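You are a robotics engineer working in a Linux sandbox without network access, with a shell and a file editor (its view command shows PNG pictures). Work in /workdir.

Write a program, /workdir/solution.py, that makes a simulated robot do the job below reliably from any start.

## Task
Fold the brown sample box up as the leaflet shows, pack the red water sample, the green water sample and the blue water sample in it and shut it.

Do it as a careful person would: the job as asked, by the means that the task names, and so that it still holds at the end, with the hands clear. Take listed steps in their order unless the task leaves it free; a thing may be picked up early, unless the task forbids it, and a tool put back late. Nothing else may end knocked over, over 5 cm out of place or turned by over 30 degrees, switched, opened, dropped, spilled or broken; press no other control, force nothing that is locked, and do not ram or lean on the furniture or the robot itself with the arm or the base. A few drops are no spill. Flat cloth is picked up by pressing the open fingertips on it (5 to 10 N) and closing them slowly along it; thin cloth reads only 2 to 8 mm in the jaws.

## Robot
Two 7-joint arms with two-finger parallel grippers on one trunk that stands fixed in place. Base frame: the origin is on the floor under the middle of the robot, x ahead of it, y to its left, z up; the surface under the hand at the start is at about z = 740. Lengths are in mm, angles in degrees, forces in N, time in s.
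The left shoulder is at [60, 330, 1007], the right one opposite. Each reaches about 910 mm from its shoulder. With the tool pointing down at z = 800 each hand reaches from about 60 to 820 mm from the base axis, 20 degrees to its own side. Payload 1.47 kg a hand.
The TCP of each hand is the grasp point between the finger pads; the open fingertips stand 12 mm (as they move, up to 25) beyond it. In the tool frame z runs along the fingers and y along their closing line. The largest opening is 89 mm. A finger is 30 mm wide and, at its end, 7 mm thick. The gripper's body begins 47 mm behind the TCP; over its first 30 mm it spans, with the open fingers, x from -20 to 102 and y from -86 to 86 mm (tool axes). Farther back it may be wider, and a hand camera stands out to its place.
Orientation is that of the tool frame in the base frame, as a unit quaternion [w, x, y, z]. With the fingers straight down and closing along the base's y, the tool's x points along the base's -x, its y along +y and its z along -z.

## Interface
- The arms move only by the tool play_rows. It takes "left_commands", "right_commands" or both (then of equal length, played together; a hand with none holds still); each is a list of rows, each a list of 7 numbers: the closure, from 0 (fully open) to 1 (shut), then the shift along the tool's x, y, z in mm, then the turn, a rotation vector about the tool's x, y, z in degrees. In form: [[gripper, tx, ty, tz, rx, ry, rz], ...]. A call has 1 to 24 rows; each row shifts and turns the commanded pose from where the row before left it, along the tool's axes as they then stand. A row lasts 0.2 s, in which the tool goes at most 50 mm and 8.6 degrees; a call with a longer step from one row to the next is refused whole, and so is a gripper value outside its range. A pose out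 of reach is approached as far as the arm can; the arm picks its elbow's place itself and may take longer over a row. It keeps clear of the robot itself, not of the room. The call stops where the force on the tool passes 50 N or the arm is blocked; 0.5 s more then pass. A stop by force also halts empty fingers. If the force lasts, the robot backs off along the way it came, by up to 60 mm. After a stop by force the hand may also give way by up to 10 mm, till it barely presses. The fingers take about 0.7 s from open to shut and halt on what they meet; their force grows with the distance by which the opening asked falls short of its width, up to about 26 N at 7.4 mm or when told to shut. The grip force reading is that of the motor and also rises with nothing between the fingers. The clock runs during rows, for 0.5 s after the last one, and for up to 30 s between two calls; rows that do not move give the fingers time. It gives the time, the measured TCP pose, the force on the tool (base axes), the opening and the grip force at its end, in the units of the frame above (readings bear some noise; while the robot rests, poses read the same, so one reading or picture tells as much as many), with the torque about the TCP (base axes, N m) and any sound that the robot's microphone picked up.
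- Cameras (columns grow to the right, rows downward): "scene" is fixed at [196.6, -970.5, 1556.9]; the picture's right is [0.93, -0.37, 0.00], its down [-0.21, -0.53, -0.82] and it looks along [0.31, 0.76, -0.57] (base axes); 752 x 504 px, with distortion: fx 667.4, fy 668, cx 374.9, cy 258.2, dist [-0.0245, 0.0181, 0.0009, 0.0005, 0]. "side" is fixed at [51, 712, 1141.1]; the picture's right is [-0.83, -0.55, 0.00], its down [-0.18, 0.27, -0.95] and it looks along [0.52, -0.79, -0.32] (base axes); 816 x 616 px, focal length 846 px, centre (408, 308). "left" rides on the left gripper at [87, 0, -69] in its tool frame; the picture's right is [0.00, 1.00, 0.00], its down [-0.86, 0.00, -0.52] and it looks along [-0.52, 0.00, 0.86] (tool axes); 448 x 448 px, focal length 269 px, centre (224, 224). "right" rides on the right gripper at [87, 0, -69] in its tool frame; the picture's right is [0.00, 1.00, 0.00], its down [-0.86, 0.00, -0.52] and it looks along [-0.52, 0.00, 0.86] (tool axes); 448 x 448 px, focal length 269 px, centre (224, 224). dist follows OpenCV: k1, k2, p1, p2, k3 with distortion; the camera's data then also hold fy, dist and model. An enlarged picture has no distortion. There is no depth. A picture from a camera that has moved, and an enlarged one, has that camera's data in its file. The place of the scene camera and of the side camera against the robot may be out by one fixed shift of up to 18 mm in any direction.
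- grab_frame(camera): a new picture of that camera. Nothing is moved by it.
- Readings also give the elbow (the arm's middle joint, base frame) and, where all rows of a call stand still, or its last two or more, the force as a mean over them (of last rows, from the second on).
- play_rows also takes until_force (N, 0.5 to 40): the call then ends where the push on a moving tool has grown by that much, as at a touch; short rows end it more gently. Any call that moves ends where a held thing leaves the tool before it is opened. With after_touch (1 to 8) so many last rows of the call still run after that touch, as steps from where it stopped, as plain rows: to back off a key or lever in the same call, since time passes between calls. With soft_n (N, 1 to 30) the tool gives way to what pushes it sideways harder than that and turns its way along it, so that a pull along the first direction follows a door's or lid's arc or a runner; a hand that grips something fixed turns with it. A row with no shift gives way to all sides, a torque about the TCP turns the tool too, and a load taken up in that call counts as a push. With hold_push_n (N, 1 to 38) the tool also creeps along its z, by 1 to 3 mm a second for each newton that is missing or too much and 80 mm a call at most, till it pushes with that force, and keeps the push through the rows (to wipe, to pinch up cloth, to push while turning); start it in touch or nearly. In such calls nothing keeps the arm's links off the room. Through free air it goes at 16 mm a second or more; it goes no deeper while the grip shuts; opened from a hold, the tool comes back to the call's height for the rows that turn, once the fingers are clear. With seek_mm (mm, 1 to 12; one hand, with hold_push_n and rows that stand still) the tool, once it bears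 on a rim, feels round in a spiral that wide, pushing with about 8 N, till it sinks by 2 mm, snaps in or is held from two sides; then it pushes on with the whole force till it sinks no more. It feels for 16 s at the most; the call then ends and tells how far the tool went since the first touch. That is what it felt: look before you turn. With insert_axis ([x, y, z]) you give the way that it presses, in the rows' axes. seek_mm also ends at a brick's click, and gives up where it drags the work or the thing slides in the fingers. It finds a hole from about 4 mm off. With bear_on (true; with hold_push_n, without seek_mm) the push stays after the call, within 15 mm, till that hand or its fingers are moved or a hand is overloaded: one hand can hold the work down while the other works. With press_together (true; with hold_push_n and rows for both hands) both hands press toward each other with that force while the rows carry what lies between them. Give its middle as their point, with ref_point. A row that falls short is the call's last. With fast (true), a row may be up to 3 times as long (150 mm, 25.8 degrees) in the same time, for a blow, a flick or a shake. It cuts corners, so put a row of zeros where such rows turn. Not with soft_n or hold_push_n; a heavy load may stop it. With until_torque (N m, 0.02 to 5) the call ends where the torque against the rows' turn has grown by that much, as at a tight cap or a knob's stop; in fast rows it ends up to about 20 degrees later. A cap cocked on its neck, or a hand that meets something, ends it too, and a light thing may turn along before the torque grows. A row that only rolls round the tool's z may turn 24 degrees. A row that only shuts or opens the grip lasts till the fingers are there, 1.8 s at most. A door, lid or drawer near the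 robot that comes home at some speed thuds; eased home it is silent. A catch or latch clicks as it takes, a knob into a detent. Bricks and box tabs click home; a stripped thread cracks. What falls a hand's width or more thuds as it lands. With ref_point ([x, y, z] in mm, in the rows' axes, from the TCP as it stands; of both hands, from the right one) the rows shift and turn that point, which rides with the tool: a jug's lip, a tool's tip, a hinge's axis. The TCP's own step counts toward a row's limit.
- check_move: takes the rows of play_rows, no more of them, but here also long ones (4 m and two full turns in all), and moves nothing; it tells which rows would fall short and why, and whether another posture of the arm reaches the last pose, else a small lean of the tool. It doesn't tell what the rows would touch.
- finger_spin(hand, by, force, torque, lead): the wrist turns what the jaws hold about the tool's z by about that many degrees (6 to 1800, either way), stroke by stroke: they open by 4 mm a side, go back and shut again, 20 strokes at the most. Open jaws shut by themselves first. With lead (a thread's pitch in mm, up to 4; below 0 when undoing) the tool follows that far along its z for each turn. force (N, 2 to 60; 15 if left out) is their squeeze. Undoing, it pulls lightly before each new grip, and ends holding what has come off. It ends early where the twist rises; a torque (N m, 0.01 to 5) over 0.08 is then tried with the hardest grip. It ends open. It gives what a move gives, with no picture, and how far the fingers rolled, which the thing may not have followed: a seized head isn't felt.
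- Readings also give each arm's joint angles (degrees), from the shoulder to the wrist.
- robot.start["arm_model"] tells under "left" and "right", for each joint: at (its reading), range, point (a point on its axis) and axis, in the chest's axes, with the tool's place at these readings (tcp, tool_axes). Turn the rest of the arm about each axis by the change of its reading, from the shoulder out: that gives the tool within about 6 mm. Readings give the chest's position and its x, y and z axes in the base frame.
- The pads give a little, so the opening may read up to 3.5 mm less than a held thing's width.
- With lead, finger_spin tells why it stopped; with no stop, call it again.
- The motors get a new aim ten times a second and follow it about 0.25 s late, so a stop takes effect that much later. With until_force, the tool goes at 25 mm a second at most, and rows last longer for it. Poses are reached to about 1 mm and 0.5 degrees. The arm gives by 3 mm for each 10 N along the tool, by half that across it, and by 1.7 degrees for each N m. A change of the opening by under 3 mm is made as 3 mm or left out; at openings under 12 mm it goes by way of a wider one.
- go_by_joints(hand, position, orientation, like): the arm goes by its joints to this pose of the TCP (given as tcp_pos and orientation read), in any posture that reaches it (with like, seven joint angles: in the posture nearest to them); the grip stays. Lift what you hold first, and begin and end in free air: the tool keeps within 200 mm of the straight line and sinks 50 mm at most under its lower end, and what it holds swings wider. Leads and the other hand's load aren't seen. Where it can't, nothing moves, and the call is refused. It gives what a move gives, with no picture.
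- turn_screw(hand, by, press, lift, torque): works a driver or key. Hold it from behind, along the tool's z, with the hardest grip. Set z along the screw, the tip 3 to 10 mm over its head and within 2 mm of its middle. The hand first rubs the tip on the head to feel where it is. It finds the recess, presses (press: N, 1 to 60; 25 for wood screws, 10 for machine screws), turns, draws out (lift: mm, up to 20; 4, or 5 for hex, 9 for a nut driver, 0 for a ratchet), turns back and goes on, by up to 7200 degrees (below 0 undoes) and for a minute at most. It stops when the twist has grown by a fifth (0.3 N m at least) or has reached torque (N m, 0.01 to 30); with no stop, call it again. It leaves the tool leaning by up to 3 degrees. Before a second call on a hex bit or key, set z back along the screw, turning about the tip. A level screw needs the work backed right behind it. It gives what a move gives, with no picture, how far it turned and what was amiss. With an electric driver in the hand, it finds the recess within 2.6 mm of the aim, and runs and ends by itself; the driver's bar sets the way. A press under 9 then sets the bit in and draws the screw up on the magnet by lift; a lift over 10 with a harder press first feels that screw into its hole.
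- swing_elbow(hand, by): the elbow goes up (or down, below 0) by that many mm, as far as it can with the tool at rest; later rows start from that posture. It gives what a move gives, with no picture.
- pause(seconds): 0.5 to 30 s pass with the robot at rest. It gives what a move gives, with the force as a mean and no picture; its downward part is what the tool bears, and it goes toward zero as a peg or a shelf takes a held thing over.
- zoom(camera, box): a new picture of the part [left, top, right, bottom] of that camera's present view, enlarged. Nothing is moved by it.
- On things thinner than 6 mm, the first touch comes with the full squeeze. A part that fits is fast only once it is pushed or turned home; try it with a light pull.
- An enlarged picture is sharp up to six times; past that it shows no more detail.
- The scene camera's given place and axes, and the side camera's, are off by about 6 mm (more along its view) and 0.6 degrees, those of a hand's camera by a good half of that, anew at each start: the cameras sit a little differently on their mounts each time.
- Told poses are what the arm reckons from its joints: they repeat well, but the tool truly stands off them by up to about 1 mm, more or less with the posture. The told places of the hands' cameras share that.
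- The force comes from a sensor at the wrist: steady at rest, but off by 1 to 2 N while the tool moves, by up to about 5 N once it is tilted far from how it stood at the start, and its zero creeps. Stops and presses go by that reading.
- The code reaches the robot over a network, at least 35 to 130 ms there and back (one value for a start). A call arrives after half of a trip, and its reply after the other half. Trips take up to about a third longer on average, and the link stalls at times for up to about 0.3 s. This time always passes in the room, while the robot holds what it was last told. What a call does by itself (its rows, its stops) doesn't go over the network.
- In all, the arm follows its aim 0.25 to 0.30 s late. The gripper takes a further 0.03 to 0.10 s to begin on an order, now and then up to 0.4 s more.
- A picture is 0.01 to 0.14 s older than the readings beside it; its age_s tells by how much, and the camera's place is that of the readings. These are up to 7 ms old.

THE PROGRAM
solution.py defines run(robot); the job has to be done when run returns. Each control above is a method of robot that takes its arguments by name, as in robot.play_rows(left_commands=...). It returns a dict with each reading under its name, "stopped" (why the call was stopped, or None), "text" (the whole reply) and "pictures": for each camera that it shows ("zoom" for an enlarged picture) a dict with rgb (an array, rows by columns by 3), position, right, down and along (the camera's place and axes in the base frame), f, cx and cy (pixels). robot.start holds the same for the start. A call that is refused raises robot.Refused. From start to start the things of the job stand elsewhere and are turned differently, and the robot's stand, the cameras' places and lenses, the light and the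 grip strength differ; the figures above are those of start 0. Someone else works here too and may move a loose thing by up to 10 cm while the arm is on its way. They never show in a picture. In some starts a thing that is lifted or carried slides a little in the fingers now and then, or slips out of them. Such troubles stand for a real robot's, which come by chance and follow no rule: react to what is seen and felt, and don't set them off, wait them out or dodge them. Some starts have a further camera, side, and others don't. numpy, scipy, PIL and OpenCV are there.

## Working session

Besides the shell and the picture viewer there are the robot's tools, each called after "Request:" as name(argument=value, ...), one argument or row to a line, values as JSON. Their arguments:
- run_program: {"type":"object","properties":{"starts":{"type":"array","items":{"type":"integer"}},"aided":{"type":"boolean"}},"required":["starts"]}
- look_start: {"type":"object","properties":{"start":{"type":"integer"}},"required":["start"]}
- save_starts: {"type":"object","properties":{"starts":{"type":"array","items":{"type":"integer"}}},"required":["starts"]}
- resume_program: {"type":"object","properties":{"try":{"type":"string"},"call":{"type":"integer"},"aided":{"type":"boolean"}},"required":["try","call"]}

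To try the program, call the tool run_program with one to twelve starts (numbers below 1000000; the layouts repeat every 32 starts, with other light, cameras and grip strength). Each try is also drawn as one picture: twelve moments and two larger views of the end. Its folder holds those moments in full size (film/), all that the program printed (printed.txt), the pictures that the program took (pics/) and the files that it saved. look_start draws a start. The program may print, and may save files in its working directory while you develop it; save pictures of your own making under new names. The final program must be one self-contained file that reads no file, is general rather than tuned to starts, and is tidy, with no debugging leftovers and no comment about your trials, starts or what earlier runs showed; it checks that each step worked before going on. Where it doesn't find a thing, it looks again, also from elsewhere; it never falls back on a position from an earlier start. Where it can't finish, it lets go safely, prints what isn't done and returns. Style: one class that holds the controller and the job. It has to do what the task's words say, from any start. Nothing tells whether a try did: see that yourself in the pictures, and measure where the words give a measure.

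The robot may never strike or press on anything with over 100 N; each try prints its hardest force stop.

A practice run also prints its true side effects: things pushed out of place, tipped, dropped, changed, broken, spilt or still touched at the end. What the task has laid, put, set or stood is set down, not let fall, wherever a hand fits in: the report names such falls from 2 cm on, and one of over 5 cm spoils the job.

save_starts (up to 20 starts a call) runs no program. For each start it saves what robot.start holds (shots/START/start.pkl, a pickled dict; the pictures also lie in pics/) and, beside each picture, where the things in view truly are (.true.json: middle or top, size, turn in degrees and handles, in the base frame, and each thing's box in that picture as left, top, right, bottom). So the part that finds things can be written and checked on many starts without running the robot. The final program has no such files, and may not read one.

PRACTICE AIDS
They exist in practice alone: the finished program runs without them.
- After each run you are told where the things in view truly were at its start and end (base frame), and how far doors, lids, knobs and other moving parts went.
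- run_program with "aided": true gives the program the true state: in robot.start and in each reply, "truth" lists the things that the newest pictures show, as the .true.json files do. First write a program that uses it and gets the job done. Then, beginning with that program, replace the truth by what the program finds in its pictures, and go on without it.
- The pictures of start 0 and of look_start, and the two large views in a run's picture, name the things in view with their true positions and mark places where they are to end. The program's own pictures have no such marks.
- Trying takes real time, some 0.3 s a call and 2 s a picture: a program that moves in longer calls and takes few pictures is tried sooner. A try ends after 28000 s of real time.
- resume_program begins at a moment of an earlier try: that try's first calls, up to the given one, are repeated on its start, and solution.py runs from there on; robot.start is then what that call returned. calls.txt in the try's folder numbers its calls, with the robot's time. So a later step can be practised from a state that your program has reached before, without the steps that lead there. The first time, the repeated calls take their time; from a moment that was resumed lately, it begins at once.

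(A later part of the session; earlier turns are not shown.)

```bash
cd /workdir && ls && wc -l src/*
```

```text
brief.sh
build.py
detail.sh
dev
exp
last.sh
mk.sh
old
pics
pr.sh
runs
shots
solution.py
src
start0
sum.sh
truth.py
  226 src/00_head.py
  376 src/10_arms.py
   56 src/20_box.py
  331 src/25_see.py
  260 src/30_fold.py
  107 src/40_lid.py
  130 src/50_samples.py
   99 src/60_place.py
  181 src/70_job.py
    4 src/90_run.py
 1770 total
```

```bash
cd /workdir && cat src/00_head.py src/10_arms.py
```

```text
"""Folds the sample box, packs the three water samples and shuts it.

Box frame: origin on the table under the middle of the box's floor, x across the blank, y towards the lid, z up.
Lengths are in mm, angles in degrees, forces in N.
"""
import itertools
import re
from contextlib import contextmanager, suppress
from types import SimpleNamespace

import cv2
import numpy as np
from scipy import ndimage, optimize
from scipy.spatial import distance
from scipy.spatial.transform import Rotation

HANDS = ("left", "right")
SHOULDERS = {"left": (60.0, 330.0), "right": (60.0, -330.0)}
UP = np.array([0.0, 0.0, 1.0])
TABLE = 740.0
FULL_OPEN = 88.9
FINGER_HALF, FINGER_THICK = 15.0, 7.0
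HOLD, BITE, SEAT = 28.0, 9.5, 40.0  # forces: holding the blank, catching an edge, seating the tabs
GIVE_ACROSS, GIVE_ALONG = 0.53, 0.3  # mm that a fingertip yields per newton
ROOMY = 10.0  # the gap between the arms from which on they may move at speed

CARD = 2.6
HALF_X, HALF_Y, WALL = 81.5, 66.5, 43.0
EAR_HINGE = 63.3
LID_HALF, LID_HINGE, FLAP_HINGE = 77.0, 109.6, 232.6
TUCK = 7.0  # how far the flap is pushed beyond its place, for what card and fingers yield
SAMPLE, SAMPLE_LENGTH = 28.0, 75.0
SLOTS = {"red": -45.0, "green": 0.0, "blue": 45.0}
SIDE_GRIP, ANY_GRIP = (0, 180), (0, 90, 180, 270)  # headings of the hand's camera from a held sample's axis
SIDES = {"left": -1, "right": 1}
EARS = [f"{side} {end} ear" for end in ("back", "front") for side in SIDES]
LOCKED = dict.fromkeys(["front wall", "wall top", "inner wall", "left side", "right side", *EARS[2:]], 90.0)  # once the tabs are in

# The steps in their order, named after the panel that they move: the angles at which they leave the creases,
# and the least sum of these angles with which the step counts as done.
FOLDS = {
    **{f"{side} side": ({f"{side} side": 88.0}, 74.0) for side in SIDES},
    **{ear: ({ear: 90.0}, 70.0) for ear in EARS},
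    "inner wall": ({"wall top": 12.0, "inner wall": 78.0}, 60.0),
    "front wall": ({"front wall": 51.0, "wall top": 12.0, "inner wall": 78.0}, 105.0),
    "wall top": ({"front wall": 90.0, "wall top": 90.0, "inner wall": 90.0}, 230.0),
    **{f"{side} wing": ({f"{side} wing": 94.0}, 72.0) for side in SIDES},
    "flap": ({"flap": 54.0}, 36.0),
    "back wall": ({"back wall": 49.0, "lid": 23.0}, 52.0),
    "lid": ({"back wall": 88.0, "lid": 94.0}, 170.0),
}

# Places from which the hands look at a spot: how far ahead of it, how far to their own side, and their heading.
VIEWPOINTS = ((-30, 190, 90), (0, 230, 200), (40, 160, 20))


def blank_panels():
    """Each panel's parent, a point on its crease, the way from the crease to its edge, and its outline when flat."""
    def mirrored(half):
        return half + [(-x, y) for x, y in reversed(half)]

    panels = {
        "floor": (None, (0, 0), (1, 0), mirrored([(81.5, -66.5), (81.5, 66.5)])),
        "front wall": ("floor", (0, -66.5), (0, -1), mirrored([(83, -109.6), (83, -66.5)])),
        "wall top": ("front wall", (0, -109.6), (0, -1), mirrored([(79, -116.5), (79, -109.6)])),
        "inner wall": ("wall top", (0, -116.5), (0, -1),
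                       mirrored([(28, -158.5), (28, -161.3), (62, -161.3), (62, -158.5), (76, -158.5), (79, -116.5)])),
        "back wall": ("floor", (0, 66.5), (0, 1), mirrored([(81.5, 66.5), (81.5, 109.6)])),
        "lid": ("back wall", (0, 109.6), (0, 1), mirrored([(77, 109.6), (77, 232.6)])),
        "flap": ("lid", (0, 232.6), (0, 1), mirrored([(72, 232.6), (61, 267)])),
    }
    for name, s in (("left", -1), ("right", 1)):
        for part, parent, crease, out, outline in (
                ("side", "floor", (81.5, 0), (1, 0), [(81.5, -63.3), (124.5, -63.3), (124.5, 63.3), (81.5, 63.3)]),
                ("front ear", name + " side", (103, -63.3), (0, -1),
                 [(84.5, -119.6), (113, -119.6), (123, -100), (123, -63.3), (84.5, -63.3)]),
                ("back ear", name + " side", (103, 63.3), (0, 1),
                 [(84.5, 63.3), (123, 63.3), (123, 94), (113, 113), (84.5, 113)]),
                ("wing", "lid", (77, 186), (1, 0),
                 [(77, 114), (87, 118.5), (97, 128.5), (107.5, 144), (112, 160), (112, 213), (77, 226)])):
            panels[f"{name} {part}"] = (parent, (s * crease[0], crease[1]), (s * out[0], out[1]),
                                        [(s * x, y) for x, y in outline[::s]])
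    return panels


def rim_points(panels):
    """Points along the outlines of the flat panels: the panel's number, the point and the way the outline runs."""
    rows = []
    for number, (_, _, _, outline) in enumerate(panels.values()):
        corners = np.array(outline, float)
        for a, b in zip(corners, np.roll(corners, -1, axis=0)):
            length = np.linalg.norm(b - a)
            count = int(length / 6)
            rows += [(number, *(a + (b - a) * (k + 0.5) / count), 0, *(b - a) / length, 0) for k in range(count)]
    rows = np.array(rows)
    return rows[:, 0].astype(int), rows[:, 1:4], rows[:, 4:7]


def rim_creases(panels):
    """For each rim point, the number of the panel on whose crease it lies; 0 on a cut edge."""
    creases = np.zeros(len(RIM_PANEL), int)
    for number, (parent, crease, out, _) in list(enumerate(panels.values()))[1:]:
        creases[np.isin(RIM_PANEL, (number, NAMES.index(parent))) & (np.abs((RIM_POINT[:, :2] - crease) @ out) < 0.1)] = number
    return creases


def panel_chart(panels):
    """The flat blank, a cell a millimetre with the origin at (300, 300): each cell's panel number, or -1."""
    chart = np.full((600, 600), -1, np.int16)
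    for number, (_, _, _, outline) in enumerate(panels.values()):
        cv2.fillPoly(chart, [np.int32(np.round(outline)) + 300], number)
    return chart


PANELS = blank_panels()
NAMES = list(PANELS)
RIM_PANEL, RIM_POINT, RIM_WAY = rim_points(PANELS)
RIM_CREASE, CHART = rim_creases(PANELS), panel_chart(PANELS)
# Points round the coloured parts of a lying sample: its label, and the rim of its cap.
SAMPLE_POINTS = np.array([*((x, y, z) for x, z in ((-36, 27.5), (18, 27.5), (18, 0.5), (-16, 0.5)) for y in (-13.5, 13.5)),
                          *((37.5, 11 * np.cos(a), 14 + 11 * np.sin(a)) for a in np.arange(12) * np.pi / 6)])
CELL = 4.0
MAP = np.stack(np.meshgrid(np.arange(120, 1040, CELL), np.arange(-600, 600, CELL)), -1)


class Trouble(Exception):
    """A step that could not be completed."""


def vec(*values):
    return np.array(values, float)


def unit(v):
    return np.asarray(v, float) / np.linalg.norm(v)


def sin(angle):
    return np.sin(np.radians(angle))


def cos(angle):
    return np.cos(np.radians(angle))


def wrap(angle):
    return (angle + 180.0) % 360.0 - 180.0


def heading(v):
    return float(np.degrees(np.arctan2(v[1], v[0])))


def level(angle):
    return vec(cos(angle), sin(angle), 0.0)


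def turn(rotvec):
    return Rotation.from_rotvec(rotvec, degrees=True).as_matrix()


def turn_of(matrix):
    return Rotation.from_matrix(matrix).as_rotvec(degrees=True)


def tool_axes(spin, lean=(0.0, 0.0, 0.0)):
    """Fingers down with the camera towards the heading `spin`, then the wrist leant along the level vector `lean`."""
    x = level(spin)
    return turn(np.cross(UP, lean)) @ np.column_stack([x, np.cross(-UP, x), -UP])


def spin_and_lean(axes):
    side = np.cross(UP, -axes[:, 2])
    size = np.linalg.norm(side)
    tilt = side / size * np.degrees(np.arctan2(size, -axes[2, 2])) if size > 1e-9 else np.zeros(3)
    return heading(turn(-tilt) @ axes[:, 0]), np.cross(tilt, UP)


def tip_reach(opening):
    """How far the fingertips stand beyond the TCP: the fingers swing on 55 mm links."""
    return np.sqrt(55.0 ** 2 - (opening / 2 - 9.0) ** 2) - 30.0


def grip_pose(point, axes, opening, towards=None):
    """The pose that brings the middle between the tips to `point`, or the pad's end of the finger lying `towards`."""
    offset = axes[:, 2] * tip_reach(opening)
    if towards is not None:
        offset = offset + axes[:, 1] * np.sign(axes[:, 1] @ towards) * opening / 2
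    return point - offset, axes, opening


def hand_balls(opening):
    """Balls (x, y, z, radius) in the tool frame that cover the hand."""
    half, tip = opening / 2, tip_reach(opening)
    balls = [(87, 0, -76, 21), (60, 0, -100, 10), (-50, 0, -112, 27), (0, 0, -66, 22), (0, 0, -135, 42),
             (0, 0, -170, 43), (0, 0, -210, 45), (0, 0, -250, 47)]
    for s in (-1, 1):
        balls += [(x, s * (half + 4), tip - 6, 6) for x in (-9, 0, 9)]
        balls += [(x, s * (half + 7), tip - back, 8) for x in (-7, 7) for back in (16, 29)]
        balls += [(0, s * (half + 12), tip - 44, 14), (0, s * (half + 26), tip - 59, 13),
                  (0, s * (44 + 0.66 * half), -50 - 0.2 * half, 13), (0, s * 31, -68, 24), (0, s * 22, -102, 33)]
    return np.array(balls, float)


def pick(image, pixels):
    """The image's values at fractional (column, row) places; zero outside it."""
    return ndimage.map_coordinates(image, [pixels[..., 1], pixels[..., 0]], order=1)


def slope_of(image):
    return np.stack(np.gradient(image)[::-1], -1)


def gap_between(a, b):
    a, b = a.reshape(-1, 4), b.reshape(-1, 4)
    return float((distance.cdist(a[:, :3], b[:, :3]) - a[:, 3:] - b[:, 3]).min())


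def outside(polygon, points):
    """How far level points lie outside a convex polygon."""
    return vec(*(-cv2.pointPolygonTest(polygon, (float(x), float(y)), True) for x, y in points))


class BoxPacker:
    """The controller of both arms, and the job."""

    def __init__(self, robot):
        self.robot, self.reading, self.model = robot, robot.start, robot.start["arm_model"]
        self.chest = vec(*self.reading["chest position"]), np.array(self.reading["chest axes"], float).T
        self.aim = {hand: self.pose(hand) for hand in HANDS}
        self.bearing, self.carrier, self.girth = set(), None, 68.0
        self.table, self.borders, self.leaflet = TABLE, [], None
        self.mounts = {hand: np.zeros(6) for hand in HANDS}
        self.centre, self.yaw, self.angles = vec(500, 0), 0.0, {}
        self.samples, self.packed, self.unseen = {}, set(), []
        self.todo, self.clicked, self.tab_presses = list(FOLDS), False, 0

    # ---- Arm control. A pose is (TCP, tool axes, opening). ----

    def pose(self, hand):
        w, x, y, z = self.reading[hand + "_orientation"]
        return (vec(*self.reading[hand + "_tcp_pos"]), Rotation.from_quat([x, y, z, w]).as_matrix(),
                float(np.clip(self.reading[hand + "_grip_width"], 0.0, FULL_OPEN)))

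    def force(self, hand):
        return vec(*self.reading[hand + "_ft_force"])

    def joints(self, hand):
        return vec(*self.reading[hand + "_joint angles"])

    def resync(self, hand):
        self.aim[hand] = self.pose(hand)[:2] + (self.aim[hand][2],)

    def play(self, tracks, **options):
        """Plays one pose per row for each hand; returns why it was stopped, or None."""
        count = max(map(len, tracks.values()))
        for first in range(0, count, 24):
            commands = {}
            for hand, track in tracks.items():
                rows = []
                for pose in (list(track) + [track[-1]] * (count - len(track)))[first:first + 24]:
                    point, axes, _ = self.aim[hand]
                    closure = np.clip(1 - pose[2] / FULL_OPEN, 0, 1)
                    rows.append([float(v) for v in (closure, *(axes.T @ (pose[0] - point)), *turn_of(axes.T @ pose[1]))])
                    self.aim[hand] = pose
                commands[hand + "_commands"] = rows
            self.reading = self.robot.play_rows(**commands, **options)
            self.clicked |= bool(re.search(r"^heard.*click", self.reading["text"], re.MULTILINE))
            if self.reading["stopped"]:
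                row = re.search(r"row (\d+)", self.reading["stopped"])
                self.rows_done = first + (int(row.group(1)) if row else len(rows))
                for hand, track in tracks.items():
                    self.aim[hand] = self.pose(hand)[:2] + (track[min(self.rows_done, len(track)) - 1][2],)
                return self.reading["stopped"]
        return None

    def stroke(self, hand, track):
        """Plays a track to its end; card may come and go between the fingers on the way."""
        while True:
            track = self.between(self.aim[hand], track[:1]) + list(track[1:])
            stop = self.play({hand: track})
            if stop is None:
                return
            if "held thing" not in stop:
                raise Trouble(f"the {hand} hand is blocked")
            track = track[min(self.rows_done, len(track) - 1):]

    @staticmethod
    def between(start, goals, step=45.0, degrees=8.0):
        """Rows along straight lines from `start` through the goals."""
        track = []
        for goal in goals:
            shift, rotation = goal[0] - start[0], turn_of(start[1].T @ goal[1])
            count = int(np.ceil(max(np.linalg.norm(shift) / step, np.linalg.norm(rotation) / degrees, 1)))
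            for k in np.arange(1, count + 1) / count:
                track.append((start[0] + k * shift, start[1] @ turn(k * rotation), start[2] + k * (goal[2] - start[2])))
            start = goal
        return track

    def move(self, hand, goals, step=45.0):
        self.stroke(hand, self.between(self.aim[hand], goals, step))

    def shifted(self, hand, shift):
        point, axes, opening = self.aim[hand]
        return point + shift, axes, opening

    def set_opening(self, hand, opening):
        self.play({hand: [self.aim[hand][:2] + (opening,)]})

    def wait(self, seconds):
        self.reading = self.robot.pause(seconds=seconds)

    def touch(self, hand, shift, force=3.0, step=2.0):
        """Moves by up to `shift` until something is felt; tells whether it was."""
        before, way = self.force(hand), unit(shift)
        if self.play({hand: self.between(self.aim[hand], [self.shifted(hand, shift)], step)}, until_force=force) is None:
            return False
        give = GIVE_ALONG if abs(way[2]) > 0.7 else GIVE_ACROSS
        self.aim[hand] = self.shifted(hand, way * give * max(0.0, (before - self.force(hand)) @ way))
        return True

    def bear_down(self, hand, force):
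        """Presses straight down from just above a surface and keeps pressing."""
        down = [float(v) for v in -self.aim[hand][1][2]]
        for _ in range(3):
            self.play({hand: [self.aim[hand]] * 5}, hold_push_n=force, bear_on=True, insert_axis=down)
            self.resync(hand)
            self.aim[hand] = self.shifted(hand, -UP * GIVE_ALONG * self.force(hand)[2])
            self.bearing.add(hand)
            if self.force(hand)[2] > 0.7 * force:
                return
        raise Trouble("the holding hand finds nothing to press on")

    def settle(self, hands):
        """In free air the readings show the true commanded pose; tells whether that is where it was meant to be."""
        there = True
        for hand in hands:
            (point, axes, _), (aim, aim_axes, _) = self.pose(hand), self.aim[hand]
< truncated lines 339-353 >
...(*model["point"][k]), unit(model["axis"][k])
            points.append(rotation @ point + shift)
            axes.append(rotation @ axis)
            rotation = rotation @ turn(np.outer(joints[:, k] - model["at"][k], axis))
            shift = points[-1] - rotation @ point
        return (rotation @ vec(*model["tcp"]) + shift, rotation @ np.array(model["tool_axes"]).T,
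                np.stack(points, 1), np.stack(axes, 1))

    def inverse(self, hand, poses):
        """Elbow-up joint angles for each pose, the joint points, and a margin that is negative out of reach."""
        goal, goal_axes = np.array([p[0] for p in poses]), np.array([p[1] for p in poses])
        model = self.model[hand]
        shoulder = self.chest[0] + self.chest[1] @ model["point"][0]
        sense = np.sign(model["axis"][0][2])
        wrist = goal - 247.0 * goal_axes[:, :, 2] - shoulder
        bearing = np.degrees(np.arctan2(wrist[:, 1], wrist[:, 0]))
        joints = np.tile(vec(0, 10, 0, 110, 0, 60, 0), (len(poses), 1))
        joints[:, 0] = sense * bearing
        seed_axes = self.forward(hand, joints)[1]
        roll = np.einsum("nij,ni->nj", seed_axes, goal_axes[:, :, 0])
        joints[:, 6] = sense * np.degrees(np.arctan2(roll[:, 1], roll[:, 0]))
        free = [0, 1, 3, 4, 5, 6]
        for _ in range(18):
            tcp, axes, points, joint_axes = self.forward(hand, joints)
            error = np.hstack([goal - tcp, 200 * np.radians(turn_of(goal_axes @ axes.transpose(0, 2, 1)))])
            jacobian = np.concatenate([np.cross(joint_axes, tcp[:, None] - points), 200 * joint_axes], 2)[:, free]
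            normal = jacobian @ jacobian.transpose(0, 2, 1) + 100.0 * np.eye(6)
            change = np.degrees(np.linalg.solve(normal, jacobian @ error[:, :, None])[:, :, 0])
            joints[:, free] += change / np.maximum(1, np.abs(change).max(1, keepdims=True) / 25)
        joints[:, 6] = wrap(joints[:, 6])
        limits = np.array(model["range"])
        margin = np.minimum(joints - limits[:, 0], limits[:, 1] - joints).min(1)
        stretch = np.linalg.norm(points[:, 5] - points[:, 1], axis=1)
        margin = np.min([margin, 636.0 - stretch, 8.0 + 0.7 * np.maximum(joints[:, 5], 0.0)], 0)  # a straight wrist may flip
        miss = np.linalg.norm(error, axis=1)
        return joints, points, np.where(miss > 3, -10 - miss, margin)

    def arm_balls(self, pose, points=None):
        """Balls in the base frame that cover the hand and, given the joint points, the forearm with room to spare."""
        balls = hand_balls(pose[2])
        balls[:, :3] = balls[:, :3] @ pose[1].T + pose[0]
        if points is None:
            return balls
        along = points[3] - points[5]
        bend = points[3] + 77.0 * unit(np.cross(along, np.cross(points[3] - points[1], along)))
        forearm = [*np.linspace(points[5], bend, 6), points[3]]
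        return np.vstack([balls, np.column_stack([forearm, np.full(len(forearm), self.girth)])])

    def arm_at(self, hand, pose):
        return self.arm_balls(pose, self.inverse(hand, [pose])[1][0])

    def rate(self, hand, options, obstacles=None):
        """For each option (a list of poses, entered from above): its margin to the arm's limits and to obstacles,
        and the arm's balls over the first pose and at each pose."""
        height = self.headroom()
        options = [[self.raised(option[0], height), *option] for option in options]
        joints, points, margins = self.inverse(hand, [pose for option in options for pose in option])
        rated, first = [], 0
        for option in options:
            part = slice(first, first + len(option))
            margin = margins[part].min() if np.ptp(joints[part, 6]) < 200 else -10.0
            first, balls = part.stop, None
            if margin > 0:
                balls = np.array([self.arm_balls(pose, p) for pose, p in zip(option, points[part])])
                margin = min(margin, self.room_gap(balls.reshape(-1, 4)))
            if obstacles is not None and margin > 0:
                margin = min(margin, 4 * gap_between(balls, obstacles))
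            rated.append((margin, balls))
        return rated

    def efforts(self, hand, options):
        """A small cost for turning the wrist from where it is to the start of each option."""
        return 0.02 * np.abs(self.inverse(hand, [option[0] for option in options])[0][:, 6] - self.joints(hand)[6])

    def choose_one(self, options, obstacles=(), costs=0.0):
        """The best option for either hand while the other one rests, or None."""
        best = None
        for hand, other in (HANDS, HANDS[::-1]):
            rated = self.rate(hand, options, np.vstack([*obstacles, self.arm_at(other, self.rest_pose(other))]))
            for index, ((margin, _), cost) in enumerate(zip(rated, self.efforts(hand, options) + costs)):
                score = min(margin, 20.0) - cost
                if margin > 0 and (best is None or score > best.score):
                    best = SimpleNamespace(score=score, hand=hand, index=index)
        return best

    def beside(self, hand, options, other, pose):
        """The margin of each option of a hand while the other one stands at `pose`."""
        obstacle = self.arm_at(other, pose)
        return [min(margin, gap_between(balls, obstacle), 25.0) if margin > 0 else margin
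                for margin, balls in self.rate(hand, options)]

    def choose_pair(self, step):
        """The best way to share a step between a working hand and a holding hand, or None."""
        best, obstacles = None, self.box_balls()
        for worker, holder in (HANDS, HANDS[::-1]):
            works = self.rate(worker, step.options)
            if max(margin for margin, _ in works) <= 0:
                continue
            costs = self.efforts(holder, step.holds) - [0.2 * opening for (_, _, opening), in step.holds]
            holds = list(zip(self.rate(holder, step.holds, obstacles), costs))
            for index, ((work_margin, work_balls), effort) in enumerate(zip(works, self.efforts(worker, step.options))):
                if work_margin > 0 and step.helps:
                    work_margin = min(work_margin, max(self.beside(holder, step.helps[index], worker, step.options[index][-1])))
                for hold, ((hold_margin, hold_balls), hold_effort) in enumerate(holds):
                    margin, cost = min(work_margin, hold_margin, 30.0), effort + hold_effort
                    if margin > 0 and (best is None or margin - cost > best.score):
                        margin = min(margin, gap_between(work_balls[0], hold_balls[0]),
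                                     gap_between(work_balls[:step.held and step.held + 1], hold_balls[1]))
                        if margin > 0 and (best is None or margin - cost > best.score):
                            best = SimpleNamespace(score=margin - cost, margin=margin, worker=worker, index=index,
                                                   holder=holder, hold=hold, balls=np.vstack([work_balls, hold_balls]))
        return best

    def room_gap(self, balls):
        """How clear the balls are of the leaflet and the table; low fingertips must have the table under them."""
        bottoms = balls[:, 2] - balls[:, 3] - self.table
        return min((self.off_leaflet(balls[:, :3]) - balls[:, 3]).min(), 2 * bottoms[balls[:, 3] > 8].min(),
                   2 * self.on_table(balls[bottoms < 9]).min(initial=999.0))

    # ---- Travel through free air. ----

    def raised(self, pose, height):
        """The pose lifted until no part of the hand is lower than `height` over the table."""
        balls = self.arm_balls(pose)
        lift = self.table + height - (balls[:, 2] - balls[:, 3]).min()
        return pose[0] + UP * max(lift, 0.0), pose[1], pose[2]

    def flight(self, hand, stops):
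        """Rows through the stops, the wrist turning the way round that its last joint allows."""
        rolls = self.inverse(hand, stops)[0][:, 6]
        rolls[0] += 360 * np.round((self.joints(hand)[6] - rolls[0]) / 360)
        sense = -np.sign(self.model[hand]["axis"][0][2])
        track = []
        for a, b, roll in zip(stops, stops[1:], np.diff(rolls)):
            (spin, lean), (end_spin, end_lean) = spin_and_lean(a[1]), spin_and_lean(b[1])
            change = sense * roll + wrap(end_spin - spin - sense * roll)
            rotation = abs(change) + np.linalg.norm(end_lean - lean)
            count = int(np.ceil(max(np.linalg.norm(b[0] - a[0]) / 32.0, rotation / 8.2, 1)))
            for k in np.arange(1, count + 1) / count:
                track.append((a[0] + k * (b[0] - a[0]), tool_axes(spin + k * change, lean + k * (end_lean - lean)), b[2]))
        return track

    def rest_pose(self, hand, like=None):
        side = 1 if hand == "left" else -1
        like = like or self.aim[hand]
        point = vec(300, side * 400, self.table + 280)
        bearing = heading(point[:2] - SHOULDERS[hand])
        spin = bearing + np.clip(wrap(spin_and_lean(like[1])[0] - bearing), -140, 140)
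        return point, tool_axes(spin), like[2]

    def lift_off(self, hands, height=None):
        """Lifts the hands straight up."""
        tracks, height = {}, height or self.headroom()
        for hand in hands:
            goal = self.raised(self.aim[hand], height)
            if goal[0][2] > self.aim[hand][0][2] + 1:
                ease = [self.shifted(hand, 12 * UP)] if hand in self.bearing else []
                tracks[hand] = self.between(self.aim[hand], ease + [goal])
        if tracks:
            self.play(tracks)
            self.bearing -= set(tracks)
            self.settle(tracks)

    def plan_flight(self, goals, height):
        """The shortest roomy way, or else the roomiest: the room that the arms have at each row, and the hands' tracks."""
        ways, best = [], None
        for hand in HANDS:
            start, tracks = self.aim[hand], [[self.aim[hand]]]
            if hand in goals:
                detour = vec(370, -250 * SIDES[hand], self.table + 230), *self.rest_pose(hand, goals[hand])[1:]
                routes = [[], [detour], [(detour[0], *start[1:]), detour]]
                tracks = [[start] + [self.raised(pose, height) for pose in self.flight(hand, [start, *route, goals[hand]])]
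                          for route in routes]
            ways.append([])
            for track in tracks:
                balls = map(self.arm_balls, track, self.inverse(hand, track)[1])
                rows = [SimpleNamespace(pose=pose, balls=b, room=self.room_gap(b)) for pose, b in zip(track, balls)]
                ways[-1] += [rows[:1] * delay + rows for delay in ((0, 8, 20) if hand in goals else (0,))]
        for pair in sorted(itertools.product(*ways), key=lambda pair: max(map(len, pair))):
            pair = [way + way[-1:] * (max(map(len, pair)) - len(way)) for way in pair]
            gaps = vec(*(min(gap_between(a.balls, b.balls), a.room, b.room) for a, b in zip(*pair)))
            if best is None or gaps.min() > best[0].min() + 1:
                best = gaps, {hand: [row.pose for row in way] for hand, way in zip(HANDS, pair) if hand in goals}
            if gaps.min() > ROOMY:
                break
        return best

    def draw_apart(self, hands, height):
        """Eases raised hands away from the other arm until all of them have room to rise and to fly."""
        for _ in range(8):
            poses = {hand: self.raised(self.aim[hand], height) if hand in hands else self.aim[hand] for hand in HANDS}
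            balls = {hand: self.arm_at(hand, pose) for hand, pose in poses.items()}
            moves = [(gap_between(*balls.values()) + 2, None, None)]
            for hand, other in (HANDS, HANDS[::-1]):
                if hand in hands and poses[hand][0][2] < self.aim[hand][0][2] + 5:
                    for shift in 25 * vec(UP, *map(level, range(0, 360, 45))):
                        moved = self.arm_at(hand, self.shifted(hand, shift))
                        moves.append((min(gap_between(moved, balls[other]), self.room_gap(moved)), hand, shift))
            _, hand, shift = max(moves, key=lambda move: move[0])
            if hand is None or moves[0][0] > 2 * ROOMY:
                break
            self.touch(hand, shift, 12.0, 10.0)
            self.settle([hand])
        self.lift_off(hands, height)

    def travel(self, goals, height=None, gentle=False):
        """Brings the hands over their goals, at least `height` above the table all the way; where room is tight they feel their way."""
        height = height or self.headroom()
        goals = {hand: self.raised(goal, height) for hand, goal in goals.items()}
        for _ in range(3):
            self.lift_off(goals, height)
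            gaps, tracks = self.plan_flight(goals, height)
            if gaps.min() < min(ROOMY, gaps[-1] - 3):
                self.draw_apart(goals, height)
                gaps, tracks = self.plan_flight(goals, height)
            for tight, rows in itertools.groupby(range(1, len(gaps)), lambda k: gaps[k - 1:k + 2].min() < ROOMY):
                rows = list(rows)
                if tight or gentle:
                    stop = self.play({hand: self.between(self.aim[hand], [track[k] for k in rows], degrees=8.3) for hand, track in tracks.items()},
                                     **{"until_force": 12.0} if tight else {})
                else:
                    stop = self.play({hand: [track[k] for k in rows[::-2][::-1]] for hand, track in tracks.items()}, fast=True)
                if stop:
                    raise Trouble(stop)
            if self.settle(goals):
                return
            if not self.untwist(goals):
                self.raise_elbows()
        self.girth += 8.0
        raise Trouble("a hand does not get to its place")

    def raise_elbows(self):
        """The arms let their elbows drift sideways, whereas the plans count on raised ones."""
        for hand in HANDS:
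            drift = self.inverse(hand, [self.pose(hand)])[1][0, 3] - self.reading[hand + "_elbow"]
            if np.linalg.norm(drift) > 70 and drift[2] > 5:
                self.reading = self.robot.swing_elbow(hand=hand, by=float(drift[2]))

    def untwist(self, hands):
        """Returns an arm that has wound up its wrist or shoulder to the planned posture; tells whether one had."""
        twisted = [hand for hand in hands if np.abs(self.joints(hand) - self.inverse(hand, [self.pose(hand)])[0][0]).max() > 48]
        self.lift_off(twisted, self.headroom() + 90)
        for hand in twisted:
            rest = self.rest_pose(hand)
            x, y, z, w = Rotation.from_matrix(rest[1]).as_quat().tolist()
            with suppress(self.robot.Refused):
                self.reading = self.robot.go_by_joints(hand=hand, position=rest[0].tolist(), orientation=[w, x, y, z],
                                                       like=self.inverse(hand, [rest])[0][0].tolist())
            self.resync(hand)
        return bool(twisted)
```

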